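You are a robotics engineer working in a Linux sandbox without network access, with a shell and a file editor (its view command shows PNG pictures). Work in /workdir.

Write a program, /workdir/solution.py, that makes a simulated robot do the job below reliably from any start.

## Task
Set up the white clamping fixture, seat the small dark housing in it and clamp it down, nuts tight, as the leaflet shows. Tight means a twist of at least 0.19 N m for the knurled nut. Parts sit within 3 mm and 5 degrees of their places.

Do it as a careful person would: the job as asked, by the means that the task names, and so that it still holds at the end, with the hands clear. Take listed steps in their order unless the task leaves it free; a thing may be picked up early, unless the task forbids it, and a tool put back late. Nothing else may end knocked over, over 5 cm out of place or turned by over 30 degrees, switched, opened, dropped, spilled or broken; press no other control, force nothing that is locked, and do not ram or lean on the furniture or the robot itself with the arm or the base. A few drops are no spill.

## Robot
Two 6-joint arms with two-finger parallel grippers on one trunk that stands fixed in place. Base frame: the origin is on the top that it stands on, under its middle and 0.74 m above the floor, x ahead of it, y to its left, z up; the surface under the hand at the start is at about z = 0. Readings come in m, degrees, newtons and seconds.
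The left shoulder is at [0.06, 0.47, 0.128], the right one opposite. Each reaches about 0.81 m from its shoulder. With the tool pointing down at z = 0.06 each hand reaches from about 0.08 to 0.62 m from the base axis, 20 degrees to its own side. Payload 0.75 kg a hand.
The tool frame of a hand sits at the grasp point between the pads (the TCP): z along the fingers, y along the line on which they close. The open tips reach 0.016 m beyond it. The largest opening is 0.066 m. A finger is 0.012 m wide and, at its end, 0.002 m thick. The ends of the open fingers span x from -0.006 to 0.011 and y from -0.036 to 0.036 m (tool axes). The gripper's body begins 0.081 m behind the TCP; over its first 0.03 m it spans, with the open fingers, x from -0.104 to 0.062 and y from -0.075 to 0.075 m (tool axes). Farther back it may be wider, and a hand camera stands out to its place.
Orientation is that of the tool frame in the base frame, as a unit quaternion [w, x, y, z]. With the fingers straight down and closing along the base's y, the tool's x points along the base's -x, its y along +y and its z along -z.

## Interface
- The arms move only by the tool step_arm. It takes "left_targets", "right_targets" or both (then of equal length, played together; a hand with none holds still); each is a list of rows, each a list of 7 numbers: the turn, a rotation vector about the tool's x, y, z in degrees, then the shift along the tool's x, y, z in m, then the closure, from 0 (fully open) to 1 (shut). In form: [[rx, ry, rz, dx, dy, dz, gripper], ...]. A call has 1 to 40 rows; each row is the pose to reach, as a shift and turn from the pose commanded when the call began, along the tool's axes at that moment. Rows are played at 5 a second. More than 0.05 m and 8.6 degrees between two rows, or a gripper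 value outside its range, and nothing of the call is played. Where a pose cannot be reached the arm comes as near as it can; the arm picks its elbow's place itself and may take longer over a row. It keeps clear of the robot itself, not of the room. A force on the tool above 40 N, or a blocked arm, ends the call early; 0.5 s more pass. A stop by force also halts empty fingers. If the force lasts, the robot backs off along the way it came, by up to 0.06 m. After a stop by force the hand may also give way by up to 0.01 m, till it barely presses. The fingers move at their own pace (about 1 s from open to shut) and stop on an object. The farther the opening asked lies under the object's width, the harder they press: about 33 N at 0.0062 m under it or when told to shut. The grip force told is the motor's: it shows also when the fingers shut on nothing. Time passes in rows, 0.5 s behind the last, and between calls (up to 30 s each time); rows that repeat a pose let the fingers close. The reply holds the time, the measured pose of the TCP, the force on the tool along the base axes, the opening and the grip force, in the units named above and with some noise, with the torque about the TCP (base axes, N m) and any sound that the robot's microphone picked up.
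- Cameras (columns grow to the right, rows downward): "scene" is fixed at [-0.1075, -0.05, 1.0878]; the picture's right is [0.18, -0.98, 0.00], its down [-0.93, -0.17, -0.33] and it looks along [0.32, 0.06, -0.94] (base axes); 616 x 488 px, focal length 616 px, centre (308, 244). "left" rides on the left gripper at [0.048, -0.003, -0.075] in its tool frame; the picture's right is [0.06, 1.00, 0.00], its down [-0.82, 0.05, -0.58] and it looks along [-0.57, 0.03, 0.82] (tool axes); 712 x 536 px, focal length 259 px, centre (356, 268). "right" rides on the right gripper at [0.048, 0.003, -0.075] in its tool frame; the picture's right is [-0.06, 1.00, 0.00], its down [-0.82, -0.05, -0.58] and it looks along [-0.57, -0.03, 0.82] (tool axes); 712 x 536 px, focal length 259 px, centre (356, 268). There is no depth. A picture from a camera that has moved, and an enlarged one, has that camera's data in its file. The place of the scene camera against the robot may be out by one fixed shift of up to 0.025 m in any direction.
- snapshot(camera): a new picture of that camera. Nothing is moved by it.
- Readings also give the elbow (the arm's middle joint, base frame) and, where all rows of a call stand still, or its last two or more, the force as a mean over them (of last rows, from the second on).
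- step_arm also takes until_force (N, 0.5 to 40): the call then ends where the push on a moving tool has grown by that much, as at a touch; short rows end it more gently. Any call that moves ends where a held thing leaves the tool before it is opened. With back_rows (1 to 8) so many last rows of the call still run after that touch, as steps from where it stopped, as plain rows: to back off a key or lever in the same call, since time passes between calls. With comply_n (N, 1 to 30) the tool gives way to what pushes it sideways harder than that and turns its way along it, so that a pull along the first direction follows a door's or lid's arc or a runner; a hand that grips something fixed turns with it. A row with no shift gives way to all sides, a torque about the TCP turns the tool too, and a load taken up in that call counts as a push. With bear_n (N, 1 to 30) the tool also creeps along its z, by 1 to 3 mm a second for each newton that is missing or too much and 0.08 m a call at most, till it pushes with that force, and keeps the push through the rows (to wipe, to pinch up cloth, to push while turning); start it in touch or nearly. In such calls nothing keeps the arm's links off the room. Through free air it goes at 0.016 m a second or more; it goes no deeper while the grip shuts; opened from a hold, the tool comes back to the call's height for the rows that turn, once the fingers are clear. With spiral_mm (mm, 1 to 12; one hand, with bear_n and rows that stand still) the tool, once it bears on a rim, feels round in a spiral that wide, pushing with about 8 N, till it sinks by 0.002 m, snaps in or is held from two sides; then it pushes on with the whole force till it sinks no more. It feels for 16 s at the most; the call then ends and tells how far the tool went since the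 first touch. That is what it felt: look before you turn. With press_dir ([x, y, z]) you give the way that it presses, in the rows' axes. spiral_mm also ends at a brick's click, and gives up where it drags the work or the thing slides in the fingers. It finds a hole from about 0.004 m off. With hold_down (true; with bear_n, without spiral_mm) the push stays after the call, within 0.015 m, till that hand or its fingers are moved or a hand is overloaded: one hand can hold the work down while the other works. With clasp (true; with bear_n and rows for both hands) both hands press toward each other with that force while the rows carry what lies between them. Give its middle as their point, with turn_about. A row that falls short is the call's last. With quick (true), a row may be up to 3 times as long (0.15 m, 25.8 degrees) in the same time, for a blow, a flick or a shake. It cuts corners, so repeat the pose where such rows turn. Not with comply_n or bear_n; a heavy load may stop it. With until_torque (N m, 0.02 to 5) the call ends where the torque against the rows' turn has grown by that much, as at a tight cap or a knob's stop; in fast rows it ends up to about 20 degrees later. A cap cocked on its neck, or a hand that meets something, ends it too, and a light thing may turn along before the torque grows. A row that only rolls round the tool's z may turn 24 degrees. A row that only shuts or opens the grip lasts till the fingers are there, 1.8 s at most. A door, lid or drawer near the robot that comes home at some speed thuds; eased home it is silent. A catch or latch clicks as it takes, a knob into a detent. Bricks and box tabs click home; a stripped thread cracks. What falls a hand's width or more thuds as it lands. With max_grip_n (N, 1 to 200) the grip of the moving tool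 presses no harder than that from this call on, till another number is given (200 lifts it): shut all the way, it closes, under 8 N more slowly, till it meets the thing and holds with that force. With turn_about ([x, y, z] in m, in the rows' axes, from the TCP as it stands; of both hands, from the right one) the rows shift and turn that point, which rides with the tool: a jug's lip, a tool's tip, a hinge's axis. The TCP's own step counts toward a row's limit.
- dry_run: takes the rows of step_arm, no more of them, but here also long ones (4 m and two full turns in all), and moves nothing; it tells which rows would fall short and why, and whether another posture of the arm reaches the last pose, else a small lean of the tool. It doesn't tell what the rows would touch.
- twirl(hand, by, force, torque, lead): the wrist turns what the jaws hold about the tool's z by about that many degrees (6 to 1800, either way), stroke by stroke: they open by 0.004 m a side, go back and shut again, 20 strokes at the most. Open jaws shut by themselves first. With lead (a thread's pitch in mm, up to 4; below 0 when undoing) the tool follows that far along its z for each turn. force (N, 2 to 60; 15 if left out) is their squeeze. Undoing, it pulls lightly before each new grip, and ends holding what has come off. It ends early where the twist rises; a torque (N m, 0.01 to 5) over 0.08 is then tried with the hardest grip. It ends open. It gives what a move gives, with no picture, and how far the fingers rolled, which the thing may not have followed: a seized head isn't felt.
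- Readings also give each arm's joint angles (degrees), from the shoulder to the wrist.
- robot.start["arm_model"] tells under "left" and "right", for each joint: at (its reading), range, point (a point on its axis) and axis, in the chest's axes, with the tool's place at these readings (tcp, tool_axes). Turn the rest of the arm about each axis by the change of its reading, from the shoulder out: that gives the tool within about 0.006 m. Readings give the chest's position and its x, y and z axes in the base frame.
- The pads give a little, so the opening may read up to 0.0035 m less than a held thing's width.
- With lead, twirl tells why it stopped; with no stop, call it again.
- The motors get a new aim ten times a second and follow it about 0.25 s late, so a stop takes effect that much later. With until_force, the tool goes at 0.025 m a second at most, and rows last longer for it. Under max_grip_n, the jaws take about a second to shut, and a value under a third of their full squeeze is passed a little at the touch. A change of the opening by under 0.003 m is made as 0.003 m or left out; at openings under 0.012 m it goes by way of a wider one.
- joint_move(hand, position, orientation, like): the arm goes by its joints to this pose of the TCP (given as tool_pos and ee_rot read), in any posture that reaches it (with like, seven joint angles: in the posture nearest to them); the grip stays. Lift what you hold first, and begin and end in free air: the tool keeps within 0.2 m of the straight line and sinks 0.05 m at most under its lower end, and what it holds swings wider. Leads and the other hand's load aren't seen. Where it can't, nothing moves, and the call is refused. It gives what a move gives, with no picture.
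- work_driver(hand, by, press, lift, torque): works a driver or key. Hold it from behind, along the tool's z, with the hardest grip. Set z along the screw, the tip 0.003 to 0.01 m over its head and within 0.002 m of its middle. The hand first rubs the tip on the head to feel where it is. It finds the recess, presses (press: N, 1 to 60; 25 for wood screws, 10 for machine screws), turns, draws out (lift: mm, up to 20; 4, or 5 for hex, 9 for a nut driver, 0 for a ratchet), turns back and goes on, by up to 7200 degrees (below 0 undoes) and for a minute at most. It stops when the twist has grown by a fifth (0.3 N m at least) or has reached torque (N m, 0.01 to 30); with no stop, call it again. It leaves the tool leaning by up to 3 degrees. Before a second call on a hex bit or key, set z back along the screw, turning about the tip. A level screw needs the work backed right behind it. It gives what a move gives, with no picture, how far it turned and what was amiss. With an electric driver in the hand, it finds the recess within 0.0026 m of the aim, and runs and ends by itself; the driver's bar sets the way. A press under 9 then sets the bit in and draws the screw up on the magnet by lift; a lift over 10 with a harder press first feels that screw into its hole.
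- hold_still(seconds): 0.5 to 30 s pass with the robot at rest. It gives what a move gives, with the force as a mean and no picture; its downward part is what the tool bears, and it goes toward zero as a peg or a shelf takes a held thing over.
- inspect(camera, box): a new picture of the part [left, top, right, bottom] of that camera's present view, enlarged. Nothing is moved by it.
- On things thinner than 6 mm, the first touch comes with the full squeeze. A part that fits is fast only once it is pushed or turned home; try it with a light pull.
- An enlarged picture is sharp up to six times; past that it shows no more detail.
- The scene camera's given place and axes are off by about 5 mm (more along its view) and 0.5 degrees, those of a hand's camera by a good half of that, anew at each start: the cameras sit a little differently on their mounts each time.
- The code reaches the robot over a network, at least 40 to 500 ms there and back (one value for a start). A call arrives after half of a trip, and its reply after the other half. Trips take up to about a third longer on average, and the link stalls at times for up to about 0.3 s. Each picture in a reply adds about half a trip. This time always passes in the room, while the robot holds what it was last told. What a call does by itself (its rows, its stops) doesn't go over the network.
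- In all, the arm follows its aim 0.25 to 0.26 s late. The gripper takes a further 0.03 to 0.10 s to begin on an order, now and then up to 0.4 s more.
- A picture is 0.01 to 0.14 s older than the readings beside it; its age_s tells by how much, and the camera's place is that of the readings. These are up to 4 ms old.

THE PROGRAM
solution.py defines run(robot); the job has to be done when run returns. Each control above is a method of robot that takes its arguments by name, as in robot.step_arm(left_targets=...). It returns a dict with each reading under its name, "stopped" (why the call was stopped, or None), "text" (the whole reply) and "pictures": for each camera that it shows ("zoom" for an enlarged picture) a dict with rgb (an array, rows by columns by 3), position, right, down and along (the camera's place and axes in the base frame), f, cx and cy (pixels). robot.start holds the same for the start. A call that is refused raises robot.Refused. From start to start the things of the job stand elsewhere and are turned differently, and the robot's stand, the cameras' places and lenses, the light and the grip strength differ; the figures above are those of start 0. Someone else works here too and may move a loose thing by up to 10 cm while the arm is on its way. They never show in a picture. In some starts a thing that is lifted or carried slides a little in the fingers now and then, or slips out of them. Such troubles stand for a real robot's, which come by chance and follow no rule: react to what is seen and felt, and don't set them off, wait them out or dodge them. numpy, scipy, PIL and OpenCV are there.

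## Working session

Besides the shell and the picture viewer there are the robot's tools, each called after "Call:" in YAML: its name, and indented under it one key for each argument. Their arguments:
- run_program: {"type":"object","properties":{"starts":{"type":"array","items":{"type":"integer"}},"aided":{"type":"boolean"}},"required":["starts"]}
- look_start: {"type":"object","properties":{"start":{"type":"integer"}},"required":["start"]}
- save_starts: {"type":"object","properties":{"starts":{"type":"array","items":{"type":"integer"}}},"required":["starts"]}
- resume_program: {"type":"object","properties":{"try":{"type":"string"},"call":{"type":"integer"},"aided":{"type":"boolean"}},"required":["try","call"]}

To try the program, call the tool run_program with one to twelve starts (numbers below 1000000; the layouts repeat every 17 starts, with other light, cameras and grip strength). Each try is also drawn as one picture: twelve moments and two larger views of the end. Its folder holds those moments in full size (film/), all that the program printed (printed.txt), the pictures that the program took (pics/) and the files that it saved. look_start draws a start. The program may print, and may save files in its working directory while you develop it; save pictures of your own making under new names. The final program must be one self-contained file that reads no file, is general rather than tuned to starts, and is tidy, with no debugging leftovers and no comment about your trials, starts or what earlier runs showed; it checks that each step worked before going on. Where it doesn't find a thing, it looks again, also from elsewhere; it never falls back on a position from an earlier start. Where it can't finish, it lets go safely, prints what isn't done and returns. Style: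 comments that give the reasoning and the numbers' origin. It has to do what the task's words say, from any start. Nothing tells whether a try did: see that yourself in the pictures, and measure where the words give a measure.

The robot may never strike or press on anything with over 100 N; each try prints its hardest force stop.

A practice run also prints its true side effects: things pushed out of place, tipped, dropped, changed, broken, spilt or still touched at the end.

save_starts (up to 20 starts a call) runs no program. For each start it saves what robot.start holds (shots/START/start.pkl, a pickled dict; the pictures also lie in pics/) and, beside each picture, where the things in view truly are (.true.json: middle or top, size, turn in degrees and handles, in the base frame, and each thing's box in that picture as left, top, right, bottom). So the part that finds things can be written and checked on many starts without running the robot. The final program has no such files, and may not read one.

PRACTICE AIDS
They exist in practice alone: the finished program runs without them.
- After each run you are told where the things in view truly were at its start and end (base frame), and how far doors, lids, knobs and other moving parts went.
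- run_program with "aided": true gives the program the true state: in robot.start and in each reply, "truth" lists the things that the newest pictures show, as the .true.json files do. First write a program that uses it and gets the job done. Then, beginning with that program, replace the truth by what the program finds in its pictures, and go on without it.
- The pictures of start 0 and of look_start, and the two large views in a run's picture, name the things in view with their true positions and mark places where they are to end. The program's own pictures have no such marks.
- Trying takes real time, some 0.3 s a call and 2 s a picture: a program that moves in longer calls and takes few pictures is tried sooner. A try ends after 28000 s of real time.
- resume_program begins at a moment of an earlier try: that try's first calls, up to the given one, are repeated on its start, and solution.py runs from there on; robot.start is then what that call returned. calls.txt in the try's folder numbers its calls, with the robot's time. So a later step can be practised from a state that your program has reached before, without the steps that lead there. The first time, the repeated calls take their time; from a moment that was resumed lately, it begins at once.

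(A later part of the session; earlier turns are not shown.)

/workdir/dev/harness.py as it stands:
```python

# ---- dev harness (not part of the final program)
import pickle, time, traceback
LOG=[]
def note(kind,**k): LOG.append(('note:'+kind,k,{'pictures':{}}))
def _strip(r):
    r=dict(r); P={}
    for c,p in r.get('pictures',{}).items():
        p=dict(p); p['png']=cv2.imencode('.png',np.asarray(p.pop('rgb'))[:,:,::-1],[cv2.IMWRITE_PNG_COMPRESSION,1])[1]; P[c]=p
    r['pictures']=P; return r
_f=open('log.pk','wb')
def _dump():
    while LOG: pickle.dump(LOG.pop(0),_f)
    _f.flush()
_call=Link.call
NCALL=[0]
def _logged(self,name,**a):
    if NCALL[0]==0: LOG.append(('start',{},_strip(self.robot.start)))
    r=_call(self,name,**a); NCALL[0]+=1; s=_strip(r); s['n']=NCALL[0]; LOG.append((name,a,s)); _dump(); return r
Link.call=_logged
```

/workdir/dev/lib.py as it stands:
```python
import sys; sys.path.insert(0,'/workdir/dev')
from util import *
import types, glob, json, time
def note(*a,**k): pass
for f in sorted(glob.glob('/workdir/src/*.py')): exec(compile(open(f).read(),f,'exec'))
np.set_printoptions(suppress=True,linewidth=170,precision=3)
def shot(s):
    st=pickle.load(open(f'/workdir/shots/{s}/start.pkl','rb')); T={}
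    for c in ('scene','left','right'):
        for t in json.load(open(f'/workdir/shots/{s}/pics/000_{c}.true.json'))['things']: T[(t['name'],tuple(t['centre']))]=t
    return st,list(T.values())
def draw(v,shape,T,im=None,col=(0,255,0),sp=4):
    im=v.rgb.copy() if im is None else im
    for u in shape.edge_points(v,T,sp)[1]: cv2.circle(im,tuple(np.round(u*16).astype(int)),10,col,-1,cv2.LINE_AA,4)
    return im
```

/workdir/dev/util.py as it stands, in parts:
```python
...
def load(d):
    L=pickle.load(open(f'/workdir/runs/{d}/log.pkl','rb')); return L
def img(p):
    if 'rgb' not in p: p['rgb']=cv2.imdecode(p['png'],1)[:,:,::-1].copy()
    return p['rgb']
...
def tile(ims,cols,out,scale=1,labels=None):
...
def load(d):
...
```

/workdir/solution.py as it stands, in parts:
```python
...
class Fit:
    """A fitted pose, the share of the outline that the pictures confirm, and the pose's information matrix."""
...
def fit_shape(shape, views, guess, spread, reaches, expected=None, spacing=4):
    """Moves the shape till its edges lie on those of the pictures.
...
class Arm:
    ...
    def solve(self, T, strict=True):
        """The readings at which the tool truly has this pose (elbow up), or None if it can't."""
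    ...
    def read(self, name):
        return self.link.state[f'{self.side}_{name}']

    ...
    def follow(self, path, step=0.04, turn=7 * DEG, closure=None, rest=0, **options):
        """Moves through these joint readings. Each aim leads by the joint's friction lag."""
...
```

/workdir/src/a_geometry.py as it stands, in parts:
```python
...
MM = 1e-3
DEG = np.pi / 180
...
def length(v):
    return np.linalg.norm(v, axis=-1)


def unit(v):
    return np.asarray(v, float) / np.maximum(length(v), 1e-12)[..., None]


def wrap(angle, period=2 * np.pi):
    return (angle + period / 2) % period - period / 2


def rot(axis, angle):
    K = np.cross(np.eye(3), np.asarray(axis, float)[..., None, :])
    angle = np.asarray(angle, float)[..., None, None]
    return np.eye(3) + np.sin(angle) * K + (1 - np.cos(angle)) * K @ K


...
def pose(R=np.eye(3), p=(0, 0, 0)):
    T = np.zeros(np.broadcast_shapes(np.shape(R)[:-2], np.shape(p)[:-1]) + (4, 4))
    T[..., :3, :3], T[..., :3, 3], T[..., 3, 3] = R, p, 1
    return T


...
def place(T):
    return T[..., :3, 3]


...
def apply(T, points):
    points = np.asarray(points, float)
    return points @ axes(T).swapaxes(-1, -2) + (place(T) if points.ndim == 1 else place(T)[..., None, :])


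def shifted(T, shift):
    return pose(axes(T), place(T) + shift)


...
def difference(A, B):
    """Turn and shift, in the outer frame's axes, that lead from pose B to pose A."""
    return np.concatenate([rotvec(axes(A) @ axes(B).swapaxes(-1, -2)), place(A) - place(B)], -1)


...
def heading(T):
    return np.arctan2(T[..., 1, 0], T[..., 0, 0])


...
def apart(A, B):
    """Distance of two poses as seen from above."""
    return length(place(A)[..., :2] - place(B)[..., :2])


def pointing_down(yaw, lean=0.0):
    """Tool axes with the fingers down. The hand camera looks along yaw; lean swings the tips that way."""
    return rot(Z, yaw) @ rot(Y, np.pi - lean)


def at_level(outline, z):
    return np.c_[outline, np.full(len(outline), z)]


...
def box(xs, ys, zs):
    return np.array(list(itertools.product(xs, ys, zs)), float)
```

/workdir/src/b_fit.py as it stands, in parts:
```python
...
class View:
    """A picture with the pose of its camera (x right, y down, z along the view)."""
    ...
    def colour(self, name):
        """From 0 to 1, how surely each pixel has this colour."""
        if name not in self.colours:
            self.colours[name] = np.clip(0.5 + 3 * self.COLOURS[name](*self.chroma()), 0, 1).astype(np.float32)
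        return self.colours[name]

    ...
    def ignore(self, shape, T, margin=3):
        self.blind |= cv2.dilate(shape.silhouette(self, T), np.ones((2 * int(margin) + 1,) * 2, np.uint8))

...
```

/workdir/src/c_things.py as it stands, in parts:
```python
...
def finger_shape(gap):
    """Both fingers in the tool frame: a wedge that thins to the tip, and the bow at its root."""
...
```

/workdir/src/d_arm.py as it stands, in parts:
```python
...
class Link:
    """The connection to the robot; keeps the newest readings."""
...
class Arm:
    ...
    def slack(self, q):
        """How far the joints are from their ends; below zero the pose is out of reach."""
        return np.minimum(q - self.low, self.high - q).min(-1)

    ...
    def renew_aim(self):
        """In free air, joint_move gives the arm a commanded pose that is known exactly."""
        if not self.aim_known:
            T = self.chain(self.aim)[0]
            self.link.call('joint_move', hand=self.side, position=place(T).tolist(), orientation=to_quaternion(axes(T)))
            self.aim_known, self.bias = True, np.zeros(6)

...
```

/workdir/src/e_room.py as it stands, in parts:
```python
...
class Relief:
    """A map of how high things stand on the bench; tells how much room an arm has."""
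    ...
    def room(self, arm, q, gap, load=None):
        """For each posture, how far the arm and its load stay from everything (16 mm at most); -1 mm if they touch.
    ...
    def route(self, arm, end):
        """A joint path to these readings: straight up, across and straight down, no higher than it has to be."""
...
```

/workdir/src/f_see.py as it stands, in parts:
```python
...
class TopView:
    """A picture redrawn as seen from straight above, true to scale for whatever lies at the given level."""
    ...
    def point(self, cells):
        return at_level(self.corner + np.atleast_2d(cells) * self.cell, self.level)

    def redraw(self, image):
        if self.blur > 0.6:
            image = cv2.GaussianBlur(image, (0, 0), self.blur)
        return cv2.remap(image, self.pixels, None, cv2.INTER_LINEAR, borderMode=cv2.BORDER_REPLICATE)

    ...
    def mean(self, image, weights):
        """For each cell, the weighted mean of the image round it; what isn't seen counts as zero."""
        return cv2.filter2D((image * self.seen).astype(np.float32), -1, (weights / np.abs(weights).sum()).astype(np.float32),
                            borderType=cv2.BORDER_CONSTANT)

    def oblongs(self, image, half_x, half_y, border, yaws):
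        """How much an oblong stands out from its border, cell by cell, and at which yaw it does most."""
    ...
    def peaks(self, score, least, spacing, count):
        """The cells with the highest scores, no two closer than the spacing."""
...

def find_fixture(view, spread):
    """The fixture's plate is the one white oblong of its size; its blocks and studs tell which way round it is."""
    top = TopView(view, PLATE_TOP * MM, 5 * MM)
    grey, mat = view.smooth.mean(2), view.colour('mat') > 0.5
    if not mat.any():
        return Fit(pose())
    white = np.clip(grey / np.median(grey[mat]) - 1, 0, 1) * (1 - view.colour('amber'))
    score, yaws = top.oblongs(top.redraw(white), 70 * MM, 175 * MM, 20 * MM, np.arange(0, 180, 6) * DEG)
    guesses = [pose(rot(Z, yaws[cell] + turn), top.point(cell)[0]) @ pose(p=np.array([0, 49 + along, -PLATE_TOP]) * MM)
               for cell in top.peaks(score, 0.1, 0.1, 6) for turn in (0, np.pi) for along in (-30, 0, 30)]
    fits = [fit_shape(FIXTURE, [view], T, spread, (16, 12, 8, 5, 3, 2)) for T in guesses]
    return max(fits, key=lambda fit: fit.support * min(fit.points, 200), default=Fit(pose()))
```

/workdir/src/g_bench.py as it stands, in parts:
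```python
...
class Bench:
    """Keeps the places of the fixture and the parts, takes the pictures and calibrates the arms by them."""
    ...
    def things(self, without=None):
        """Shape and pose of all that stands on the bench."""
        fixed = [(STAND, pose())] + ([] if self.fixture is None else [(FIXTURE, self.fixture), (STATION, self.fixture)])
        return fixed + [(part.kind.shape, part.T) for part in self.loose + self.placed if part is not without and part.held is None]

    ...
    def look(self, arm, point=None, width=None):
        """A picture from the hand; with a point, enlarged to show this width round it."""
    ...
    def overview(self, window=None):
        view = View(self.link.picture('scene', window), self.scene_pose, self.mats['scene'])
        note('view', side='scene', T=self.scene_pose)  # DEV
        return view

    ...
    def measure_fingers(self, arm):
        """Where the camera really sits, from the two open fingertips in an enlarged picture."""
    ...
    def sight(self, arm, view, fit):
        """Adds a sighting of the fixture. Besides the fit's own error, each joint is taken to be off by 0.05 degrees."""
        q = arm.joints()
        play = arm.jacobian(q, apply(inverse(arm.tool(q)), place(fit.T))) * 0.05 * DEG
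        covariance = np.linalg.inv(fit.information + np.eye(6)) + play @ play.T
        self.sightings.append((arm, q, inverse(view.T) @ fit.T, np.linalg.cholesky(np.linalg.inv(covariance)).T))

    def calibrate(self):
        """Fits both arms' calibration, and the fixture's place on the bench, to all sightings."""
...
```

View /workdir/tmp/a.png

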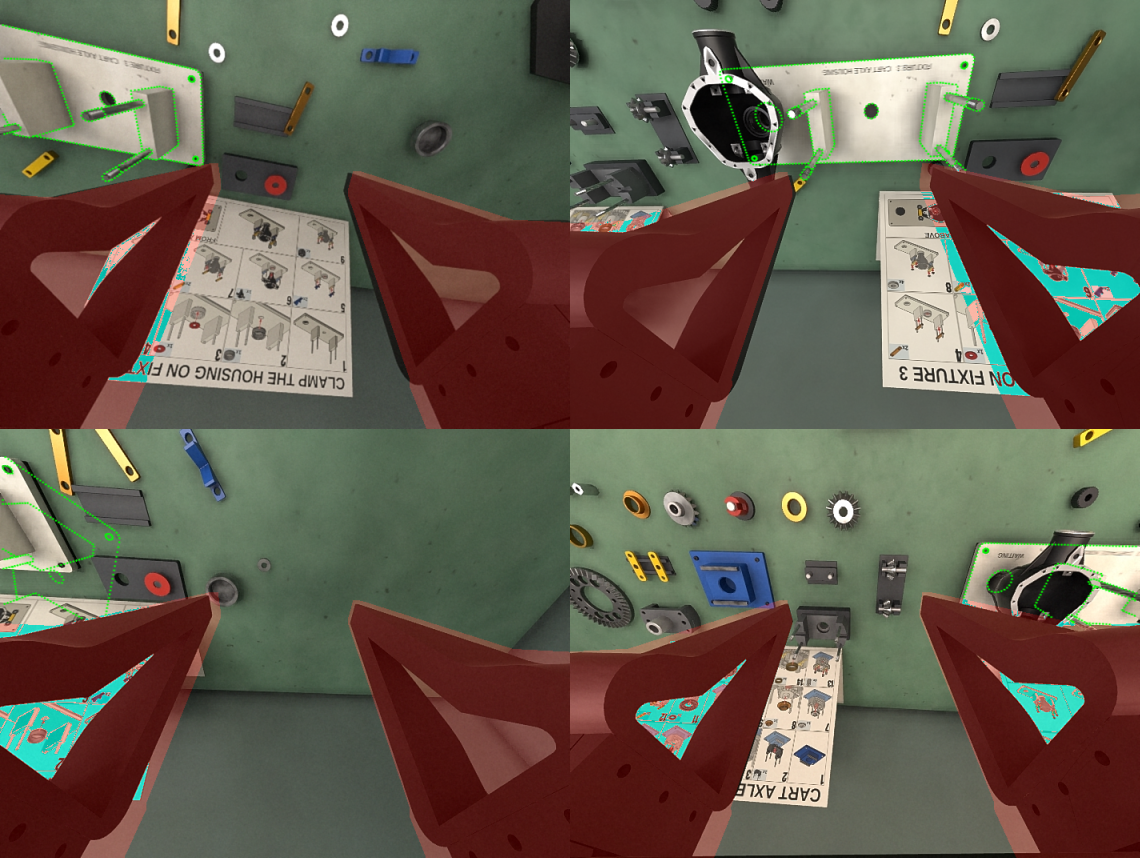

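```bash
cd /workdir && cat src/*.py dev/harness.py dev/stage1.py > solution.py
```

```text
(no output)
```

Call:
run_program:
  starts: [0,2,12]
  aided: true

```text
start 0: the program ran to its end; ended at 81 s after 38 calls; force stops 0; side effects: none; picture: runs/009_start0/film.png
truly, at the start (base frame, m): locating cup middle [0.271, 0.327, 0.015], turned 95.0 degrees; nose pad middle [0.4, 0.095, 0.024], turned -90.0 degrees; small axle housing middle [0.309, -0.322, 0.068], turned 0.0 degrees; brass packing piece middle [0.189, -0.07, 0.003], turned -98.0 degrees; vee saddle middle [0.077, 0.241, 0.012], turned 179.0 degrees; clamp bar middle [0.449, -0.327, 0.006], turned 39.0 degrees; brass packing piece middle [0.273, 0.108, 0.008], turned -107.0 degrees; vee saddle middle [0.184, 0.217, 0.012], turned 9.0 degrees; clamp bar middle [0.122, -0.142, 0.006], turned -57.0 degrees; thick washer middle [0.066, -0.043, 0.003], turned -148.0 degrees; thick washer middle [0.167, 0.138, 0.003], turned -97.0 degrees; thick washer middle [0.226, -0.017, 0.003], turned -70.0 degrees; thick washer middle [0.129, 0.008, 0.003], turned -179.0 degrees; knurled nut middle [0.409, -0.057, 0.01], turned 175.0 degrees; knurled nut middle [0.08, 0.026, 0.01], turned -115.0 degrees; knurled nut middle [0.176, -0.374, 0.01], turned -140.0 degrees
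truly, at the end (base frame, m): locating cup middle [0.271, 0.327, 0.015], turned 95.0 degrees; nose pad middle [0.4, 0.095, 0.024], turned -90.0 degrees; small axle housing middle [0.309, -0.322, 0.068], turned 0.0 degrees; brass packing piece middle [0.189, -0.07, 0.003], turned -98.0 degrees; vee saddle middle [0.077, 0.241, 0.012], turned 179.0 degrees; clamp bar middle [0.449, -0.327, 0.006], turned 39.0 degrees; brass packing piece middle [0.273, 0.108, 0.008], turned -107.0 degrees; vee saddle middle [0.184, 0.217, 0.012], turned 9.0 degrees; clamp bar middle [0.122, -0.142, 0.006], turned -57.0 degrees; thick washer middle [0.066, -0.043, 0.003], turned -148.0 degrees; thick washer middle [0.167, 0.138, 0.003], turned -97.0 degrees; thick washer middle [0.226, -0.017, 0.003], turned -70.0 degrees; thick washer middle [0.129, 0.008, 0.003], turned -179.0 degrees; knurled nut middle [0.409, -0.057, 0.01], turned 175.0 degrees; knurled nut middle [0.08, 0.026, 0.01], turned -115.0 degrees; knurled nut middle [0.176, -0.374, 0.01], turned -140.0 degrees
tips True
tips True
scene 0.79 351 [ 0.343 -0.16   0.   ] -0.1
left 0.37 324 [  3.   -0.3  -3.1 251.2 103.7 -11.3]
left 0.92 449 [  0.6   1.5  -8.1 -56.4   5.5  -2.9]
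left 0.9 260 [ 1.1 -0.7 -0.2 -8.1 -6.2 -3.6]
left 0.96 338 [ 0.2  0.2  0.1 -0.4  0.6 -0.5]
left 0.88 324 [-0.   0.1 -0.1 -0.9  0.7 -0.5]
right 0.83 320 [ 2.2 -0.4 -0.6 -5.2 14.   3.9]
right 0.82 526 [-0.2 -0.1  0.1  0.5 -0.8 -0.6]
right 0.82 364 [ 0.1 -0.1 -0.  -0.1  0.2  0.7]
right 0.77 473 [ 0.   0.1 -0.  -0.3  0.7 -0.3]
right 0.76 330 [ 0.3  0.2  0.  -0.5 -0.2  1.7]
[ 0.3185 -0.1646  0.    ] -0.6739451129440368

start 2: the program ran to its end; ended at 88 s after 39 calls; force stops 0; side effects: none; picture: runs/009_start2/film.png
truly, at the start (base frame, m): locating cup middle [0.206, -0.048, 0.015], turned -134.0 degrees; nose pad middle [0.45, 0.095, 0.024], turned -90.0 degrees; small axle housing middle [0.359, -0.322, 0.068], turned 0.0 degrees; brass packing piece middle [0.374, 0.005, 0.007], turned -80.0 degrees; vee saddle middle [0.1, 0.056, 0.012], turned -26.0 degrees; clamp bar middle [0.171, -0.312, 0.006], turned -151.0 degrees; brass packing piece middle [0.372, 0.083, 0.01], turned -91.0 degrees; vee saddle middle [0.346, 0.195, 0.012], turned 172.0 degrees; clamp bar middle [0.246, -0.437, 0.006], turned -25.0 degrees; thick washer middle [0.486, 0.168, 0.003], turned 76.0 degrees; thick washer middle [0.086, -0.017, 0.003], turned -130.0 degrees; thick washer middle [0.231, -0.288, 0.003], turned -65.0 degrees; thick washer middle [0.154, 0.13, 0.003], turned 19.0 degrees; knurled nut middle [0.229, 0.201, 0.01], turned -18.0 degrees; knurled nut middle [0.257, -0.119, 0.01], turned 177.0 degrees; knurled nut middle [0.272, 0.124, 0.01], turned -98.0 degrees
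truly, at the end (base frame, m): locating cup middle [0.206, -0.048, 0.015], turned -134.0 degrees; nose pad middle [0.45, 0.095, 0.024], turned -90.0 degrees; small axle housing middle [0.359, -0.322, 0.068], turned 0.0 degrees; brass packing piece middle [0.374, 0.005, 0.007], turned -80.0 degrees; vee saddle middle [0.1, 0.056, 0.012], turned -26.0 degrees; clamp bar middle [0.171, -0.312, 0.006], turned -151.0 degrees; brass packing piece middle [0.372, 0.083, 0.01], turned -91.0 degrees; vee saddle middle [0.346, 0.195, 0.012], turned 172.0 degrees; clamp bar middle [0.246, -0.437, 0.006], turned -25.0 degrees; thick washer middle [0.486, 0.168, 0.003], turned 76.0 degrees; thick washer middle [0.086, -0.017, 0.003], turned -130.0 degrees; thick washer middle [0.231, -0.288, 0.003], turned -65.0 degrees; thick washer middle [0.154, 0.13, 0.003], turned 19.0 degrees; knurled nut middle [0.229, 0.201, 0.01], turned -18.0 degrees; knurled nut middle [0.257, -0.119, 0.01], turned 177.0 degrees; knurled nut middle [0.272, 0.124, 0.01], turned -98.0 degrees
tips True
tips True
scene 0.87 343 [ 0.364 -0.167 -0.002] 0.5
left 0.5 307 [  4.4  -0.6 178.4 180.4  62.3  23.3]
left 0.36 291 [ -0.    6.5  -0.5 -15.7  -4.8   7.7]
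left 0.37 225 [  -2.     0.5 -133.   239.   188.7  -22.6]
left 0.29 437 [  -2.6   -1.4 -136.2  344.   108.7  -10. ]
left 0.33 326 [  4.5  -5.3  31.  221.4 179.5  -3.6]
right 0.81 240 [  1.1  -1.6 -26.7 159.3 103.2   8.6]
right 0.3 428 [ -4.3   3.  122.  114.2  -7.8   4.8]
right 0.36 255 [  4.1   6.7  70.3 337.5 -23.4  -4.2]
right 0.36 216 [ -7.5   6.6 -92.5 317.4 123.8  -1.4]
stop row 14 (row 14: the arm would meet the robot's body; short by 0.003 m and 1.0 degrees)
right 0.33 295 [-2.900e+00  3.000e-01  7.140e+01  4.038e+02 -2.860e+02  1.510e+01]
[ 0.1799 -0.2254  0.    ] 30.081436871189297

start 12: the program ran to its end; ended at 75 s after 38 calls; force stops 0; side effects: none; picture: runs/009_start12/film.png
truly, at the start (base frame, m): locating cup middle [0.455, 0.301, 0.015], turned -94.0 degrees; nose pad middle [0.45, 0.195, 0.024], turned -90.0 degrees; small axle housing middle [0.359, -0.222, 0.068], turned 0.0 degrees; brass packing piece middle [0.297, 0.111, 0.003], turned -109.0 degrees; vee saddle middle [0.172, 0.032, 0.012], turned 23.0 degrees; clamp bar middle [0.157, -0.161, 0.006], turned 30.0 degrees; brass packing piece middle [0.277, 0.18, 0.003], turned -63.0 degrees; vee saddle middle [0.292, 0.291, 0.012], turned 119.0 degrees; clamp bar middle [0.116, -0.258, 0.006], turned 135.0 degrees; thick washer middle [0.212, 0.205, 0.003], turned 91.0 degrees; thick washer middle [0.113, 0.009, 0.003], turned 128.0 degrees; thick washer middle [0.15, 0.31, 0.003], turned 157.0 degrees; thick washer middle [0.414, 0.37, 0.003], turned 51.0 degrees; knurled nut middle [0.04, 0.203, 0.01], turned -78.0 degrees; knurled nut middle [0.238, -0.153, 0.01], turned -140.0 degrees; knurled nut middle [0.267, -0.033, 0.01], turned 12.0 degrees
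truly, at the end (base frame, m): locating cup middle [0.455, 0.301, 0.015], turned -94.0 degrees; nose pad middle [0.45, 0.195, 0.024], turned -90.0 degrees; small axle housing middle [0.359, -0.222, 0.068], turned 0.0 degrees; brass packing piece middle [0.297, 0.111, 0.003], turned -109.0 degrees; vee saddle middle [0.172, 0.032, 0.012], turned 23.0 degrees; clamp bar middle [0.157, -0.161, 0.006], turned 30.0 degrees; brass packing piece middle [0.277, 0.18, 0.003], turned -63.0 degrees; vee saddle middle [0.292, 0.291, 0.012], turned 119.0 degrees; clamp bar middle [0.116, -0.258, 0.006], turned 135.0 degrees; thick washer middle [0.212, 0.205, 0.003], turned 91.0 degrees; thick washer middle [0.113, 0.009, 0.003], turned 128.0 degrees; thick washer middle [0.15, 0.31, 0.003], turned 157.0 degrees; thick washer middle [0.414, 0.37, 0.003], turned 51.0 degrees; knurled nut middle [0.04, 0.203, 0.01], turned -78.0 degrees; knurled nut middle [0.238, -0.153, 0.01], turned -140.0 degrees; knurled nut middle [0.267, -0.033, 0.01], turned 12.0 degrees
tips True
tips True
scene 0.77 339 [ 0.391 -0.062  0.009] 0.0
left 0.94 311 [  1.5   2.   -0.6 -31.6  15.8  -2.7]
left 0.94 494 [-0.2  0.6  0.1 -0.7 -0.7  0.7]
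left 0.87 360 [ 0.2  0.   0.1  0.2  0.5 -0.6]
left 0.91 384 [ 0.   0.1 -0.  -0.4 -0.6  0.1]
left 0.93 354 [-0.  -0.1  0.   1.3 -0.   1.2]
right 0.76 336 [  3.1   1.5  -5.1 -16.8   9.1   5. ]
right 0.81 520 [ 0.   0.1 -0.   1.3  1.2  0.4]
right 0.86 329 [ 0.1 -0.4 -0.  -0.1 -0.9  0.6]
right 0.79 471 [-0.1  0.1  0.  -0.3 -0.8 -1. ]
right 0.71 333 [ 0.2  0.4 -0.1 -0.6 -1.  -0.1]
[ 0.371  -0.0671  0.    ] -0.7518231137243292
```

```bash
cd /workdir && cat >> dev/lib.py <<'E'
def views_of(d):
    """(meta, picture) for every picture that has a view note"""
    L=load(d); out=[]; last=None
    for n,k,r in L:
        if r['pictures'] and n!='start': last=list(r['pictures'].values())[0]; last['truth']=r.get('truth'); last['n']=r.get('n')
        if n=='note:view': out.append((k,last))
    st=L[0][2]
    for p in st['pictures'].values(): img(p)
    return L,st,out
def mkview(B,k,p):
    img(p); v=View(p,k['T'],B.mats[k['side']])
    if k['side']!='scene': v.ignore(finger_shape(k['gap']),k['tool'],1.2*MM/.1*v.f)
    return v
E
cat > dev/t4.py <<'E'
from lib import *
L,st,V=views_of('009_start2'); B=Bench(Link(types.SimpleNamespace(start=st))); ims=[]
for k,p in V[:3]+V[12:15]:
    v=mkview(B,k,p); im=draw(v,FIXTURE,pose(p=[.37,-.162,0])); ims.append(im)
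tile(ims,3,'tmp/a.png',.7)
for n,k,r in L:
    if n=='note:fingers': print(k['support'],apply(k['T'],TIP)/MM)
E
python dev/t4.py
```

```text
0.9521276595744681 [ 3.256  5.429 13.79 ]
0.9130434782608695 [ 7.421 -0.218 11.791]
```

View /workdir/tmp/a.png

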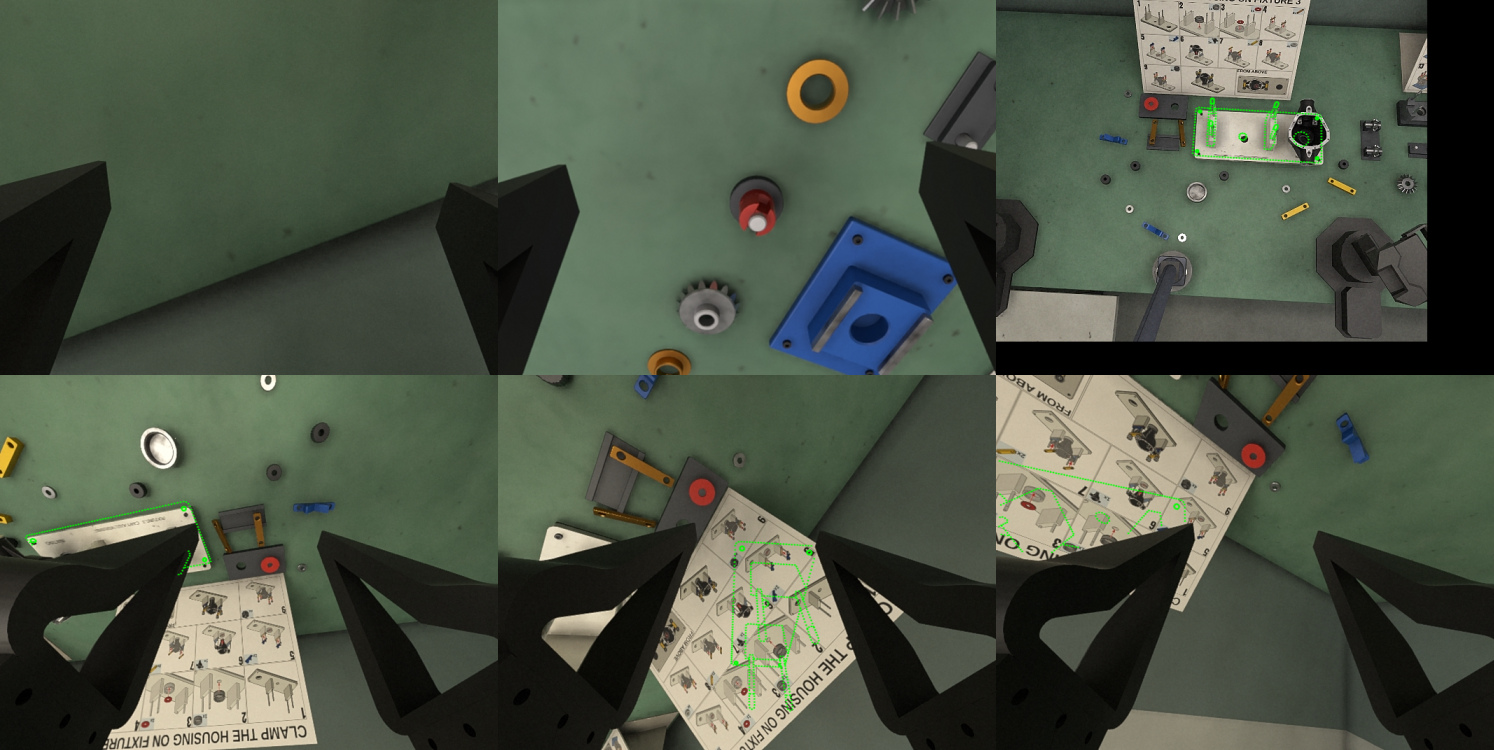

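```bash
cd /workdir && python - <<'E'
p='src/f_see.py'; s=open(p).read()
old=s[s.index('def find_fixture'):]
new='''def find_fixture(view, expected=None):
    """The plate is a white oblong of known size; blocks, studs and holes confirm it and tell which way round it is."""
    top = TopView(view, PLATE_TOP * MM, 5 * MM)
    grey, mat = view.smooth.mean(2), view.colour('mat') > 0.5
    if not mat.any():
        return Fit(pose())
    white = np.clip(grey / np.median(grey[mat]) - 1, 0, 1)
    score, yaws = top.oblongs(top.redraw(white), 70 * MM, 175 * MM, 20 * MM, np.arange(0, 180, 6) * DEG)
    guesses = [pose(rot(Z, yaws[cell] + turn), top.point(cell)[0]) @ pose(p=np.array([0, 49 + along, -PLATE_TOP]) * MM)
               for cell in top.peaks(score, 0.1, 0.1, 6) for turn in (0, np.pi) for along in (-30, 0, 30)]
    if expected is not None:
        # An arm that is not yet calibrated points up to some 10 degrees off.
        guesses += [shifted(expected, shift) for shift in box((-0.03, 0, 0.03), (-0.03, 0, 0.03), [0])]
        guesses = [T for T in guesses if apart(T, expected) < 0.12 and abs(wrap(heading(T) - heading(expected))) < 20 * DEG]
    fits = [fit_shape(FIXTURE, [view], T, [3 * DEG, 3 * DEG, 6 * DEG, 0.03, 0.03, 0.02], (20, 14, 10, 7, 5, 3, 2)) for T in guesses]
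    return max(fits, key=lambda fit: fit.support * min(fit.points, 250), default=Fit(pose()))
'''
open(p,'w').write(s.replace(old,new))
p='src/a_geometry.py'; s=open(p).read()
s=s.replace('''def at_level(''','''def pointing(direction, yaw):
    """Tool axes with the fingers along a direction, reached from pointing down by the shortest turn."""
    return rot(unit(np.cross(-Z, direction)), np.arccos(-unit(direction)[2])) @ pointing_down(yaw)


def at_level(''')
open(p,'w').write(s)
E
cat > dev/stage1.py <<'E'

def run(robot):
    link=Link(robot); B=Bench(link)
    def go(a,T,**k):
        a.renew_aim()
        e=a.follow(Relief(B.things()).route(a,a.solve(T)),**k)
        if e: print('stop',e)
    def park(a): go(a,pose(pointing_down(a.outward*60*DEG),[0.19,0.68*a.outward,0.28]))
    for a in B.arms: park(a)
    for a in B.arms: B.measure_fingers(a) or print('no tips')
    sv=B.overview(); f=find_fixture(sv); print('scene',round(f.support,2))
    B.fixture=pose(rot(Z,heading(f.T)),place(f.T)*[1,1,0])
    w,h=sv.size
    for i in range(3):
        for j in range(3): B.overview([w*i*.31,h*j*.31,w*(i*.31+.38),h*(j*.31+.38)])
    for a in B.arms:
        out=[]
        for k,(side,back,z,yaw) in enumerate([(0,.04,.5,0),(-16,.03,.43,10),(0,.2,.4,-50),(16,.02,.44,-90),(-6,.03,.43,-160),(4,0,.46,60)]):
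            c=apply(B.fixture,[0,0,.05]); d=(c-a.shoulder)*[1,1,0]
            r=min(length(d),np.sqrt(.59**2-(z-a.shoulder[2])**2)+.04)-back
            wrist=(a.shoulder+r*rot(Z,side*a.outward*DEG)@unit(d))*[1,1,0]+z*Z
            R=pointing(c-wrist,heading(B.fixture)+yaw*a.outward*DEG); T=pose(R,wrist+a.HAND*R[:,2]); q=a.solve(T)
            if a.slack(q)<0 or Relief(B.things()).room(a,q[None],a.gap)[0]<.016: out.append('skip'); continue
            go(a,T); v=B.look(a)
            f=fit_shape(FIXTURE,[v],B.fixture,[3*DEG]*3+[.02]*3,(24,16,12,8,5,3,2)) if k else Fit(pose())
            if f.support<.65: f=max(f,find_fixture(v,B.fixture),key=lambda f:f.support)
            out.append(f'{f.support:.2f}/{f.points}/{length(difference(f.T,B.fixture)[3:])/MM:.1f}')
            if f.support>.6 and f.points>150: B.sight(a,v,f); B.calibrate()
        print(*out); park(a)
    print(place(B.fixture).round(4),round(heading(B.fixture)/DEG,2))
    _dump()
E
cat src/*.py dev/harness.py dev/stage1.py > solution.py
```

```text
(no output)
```

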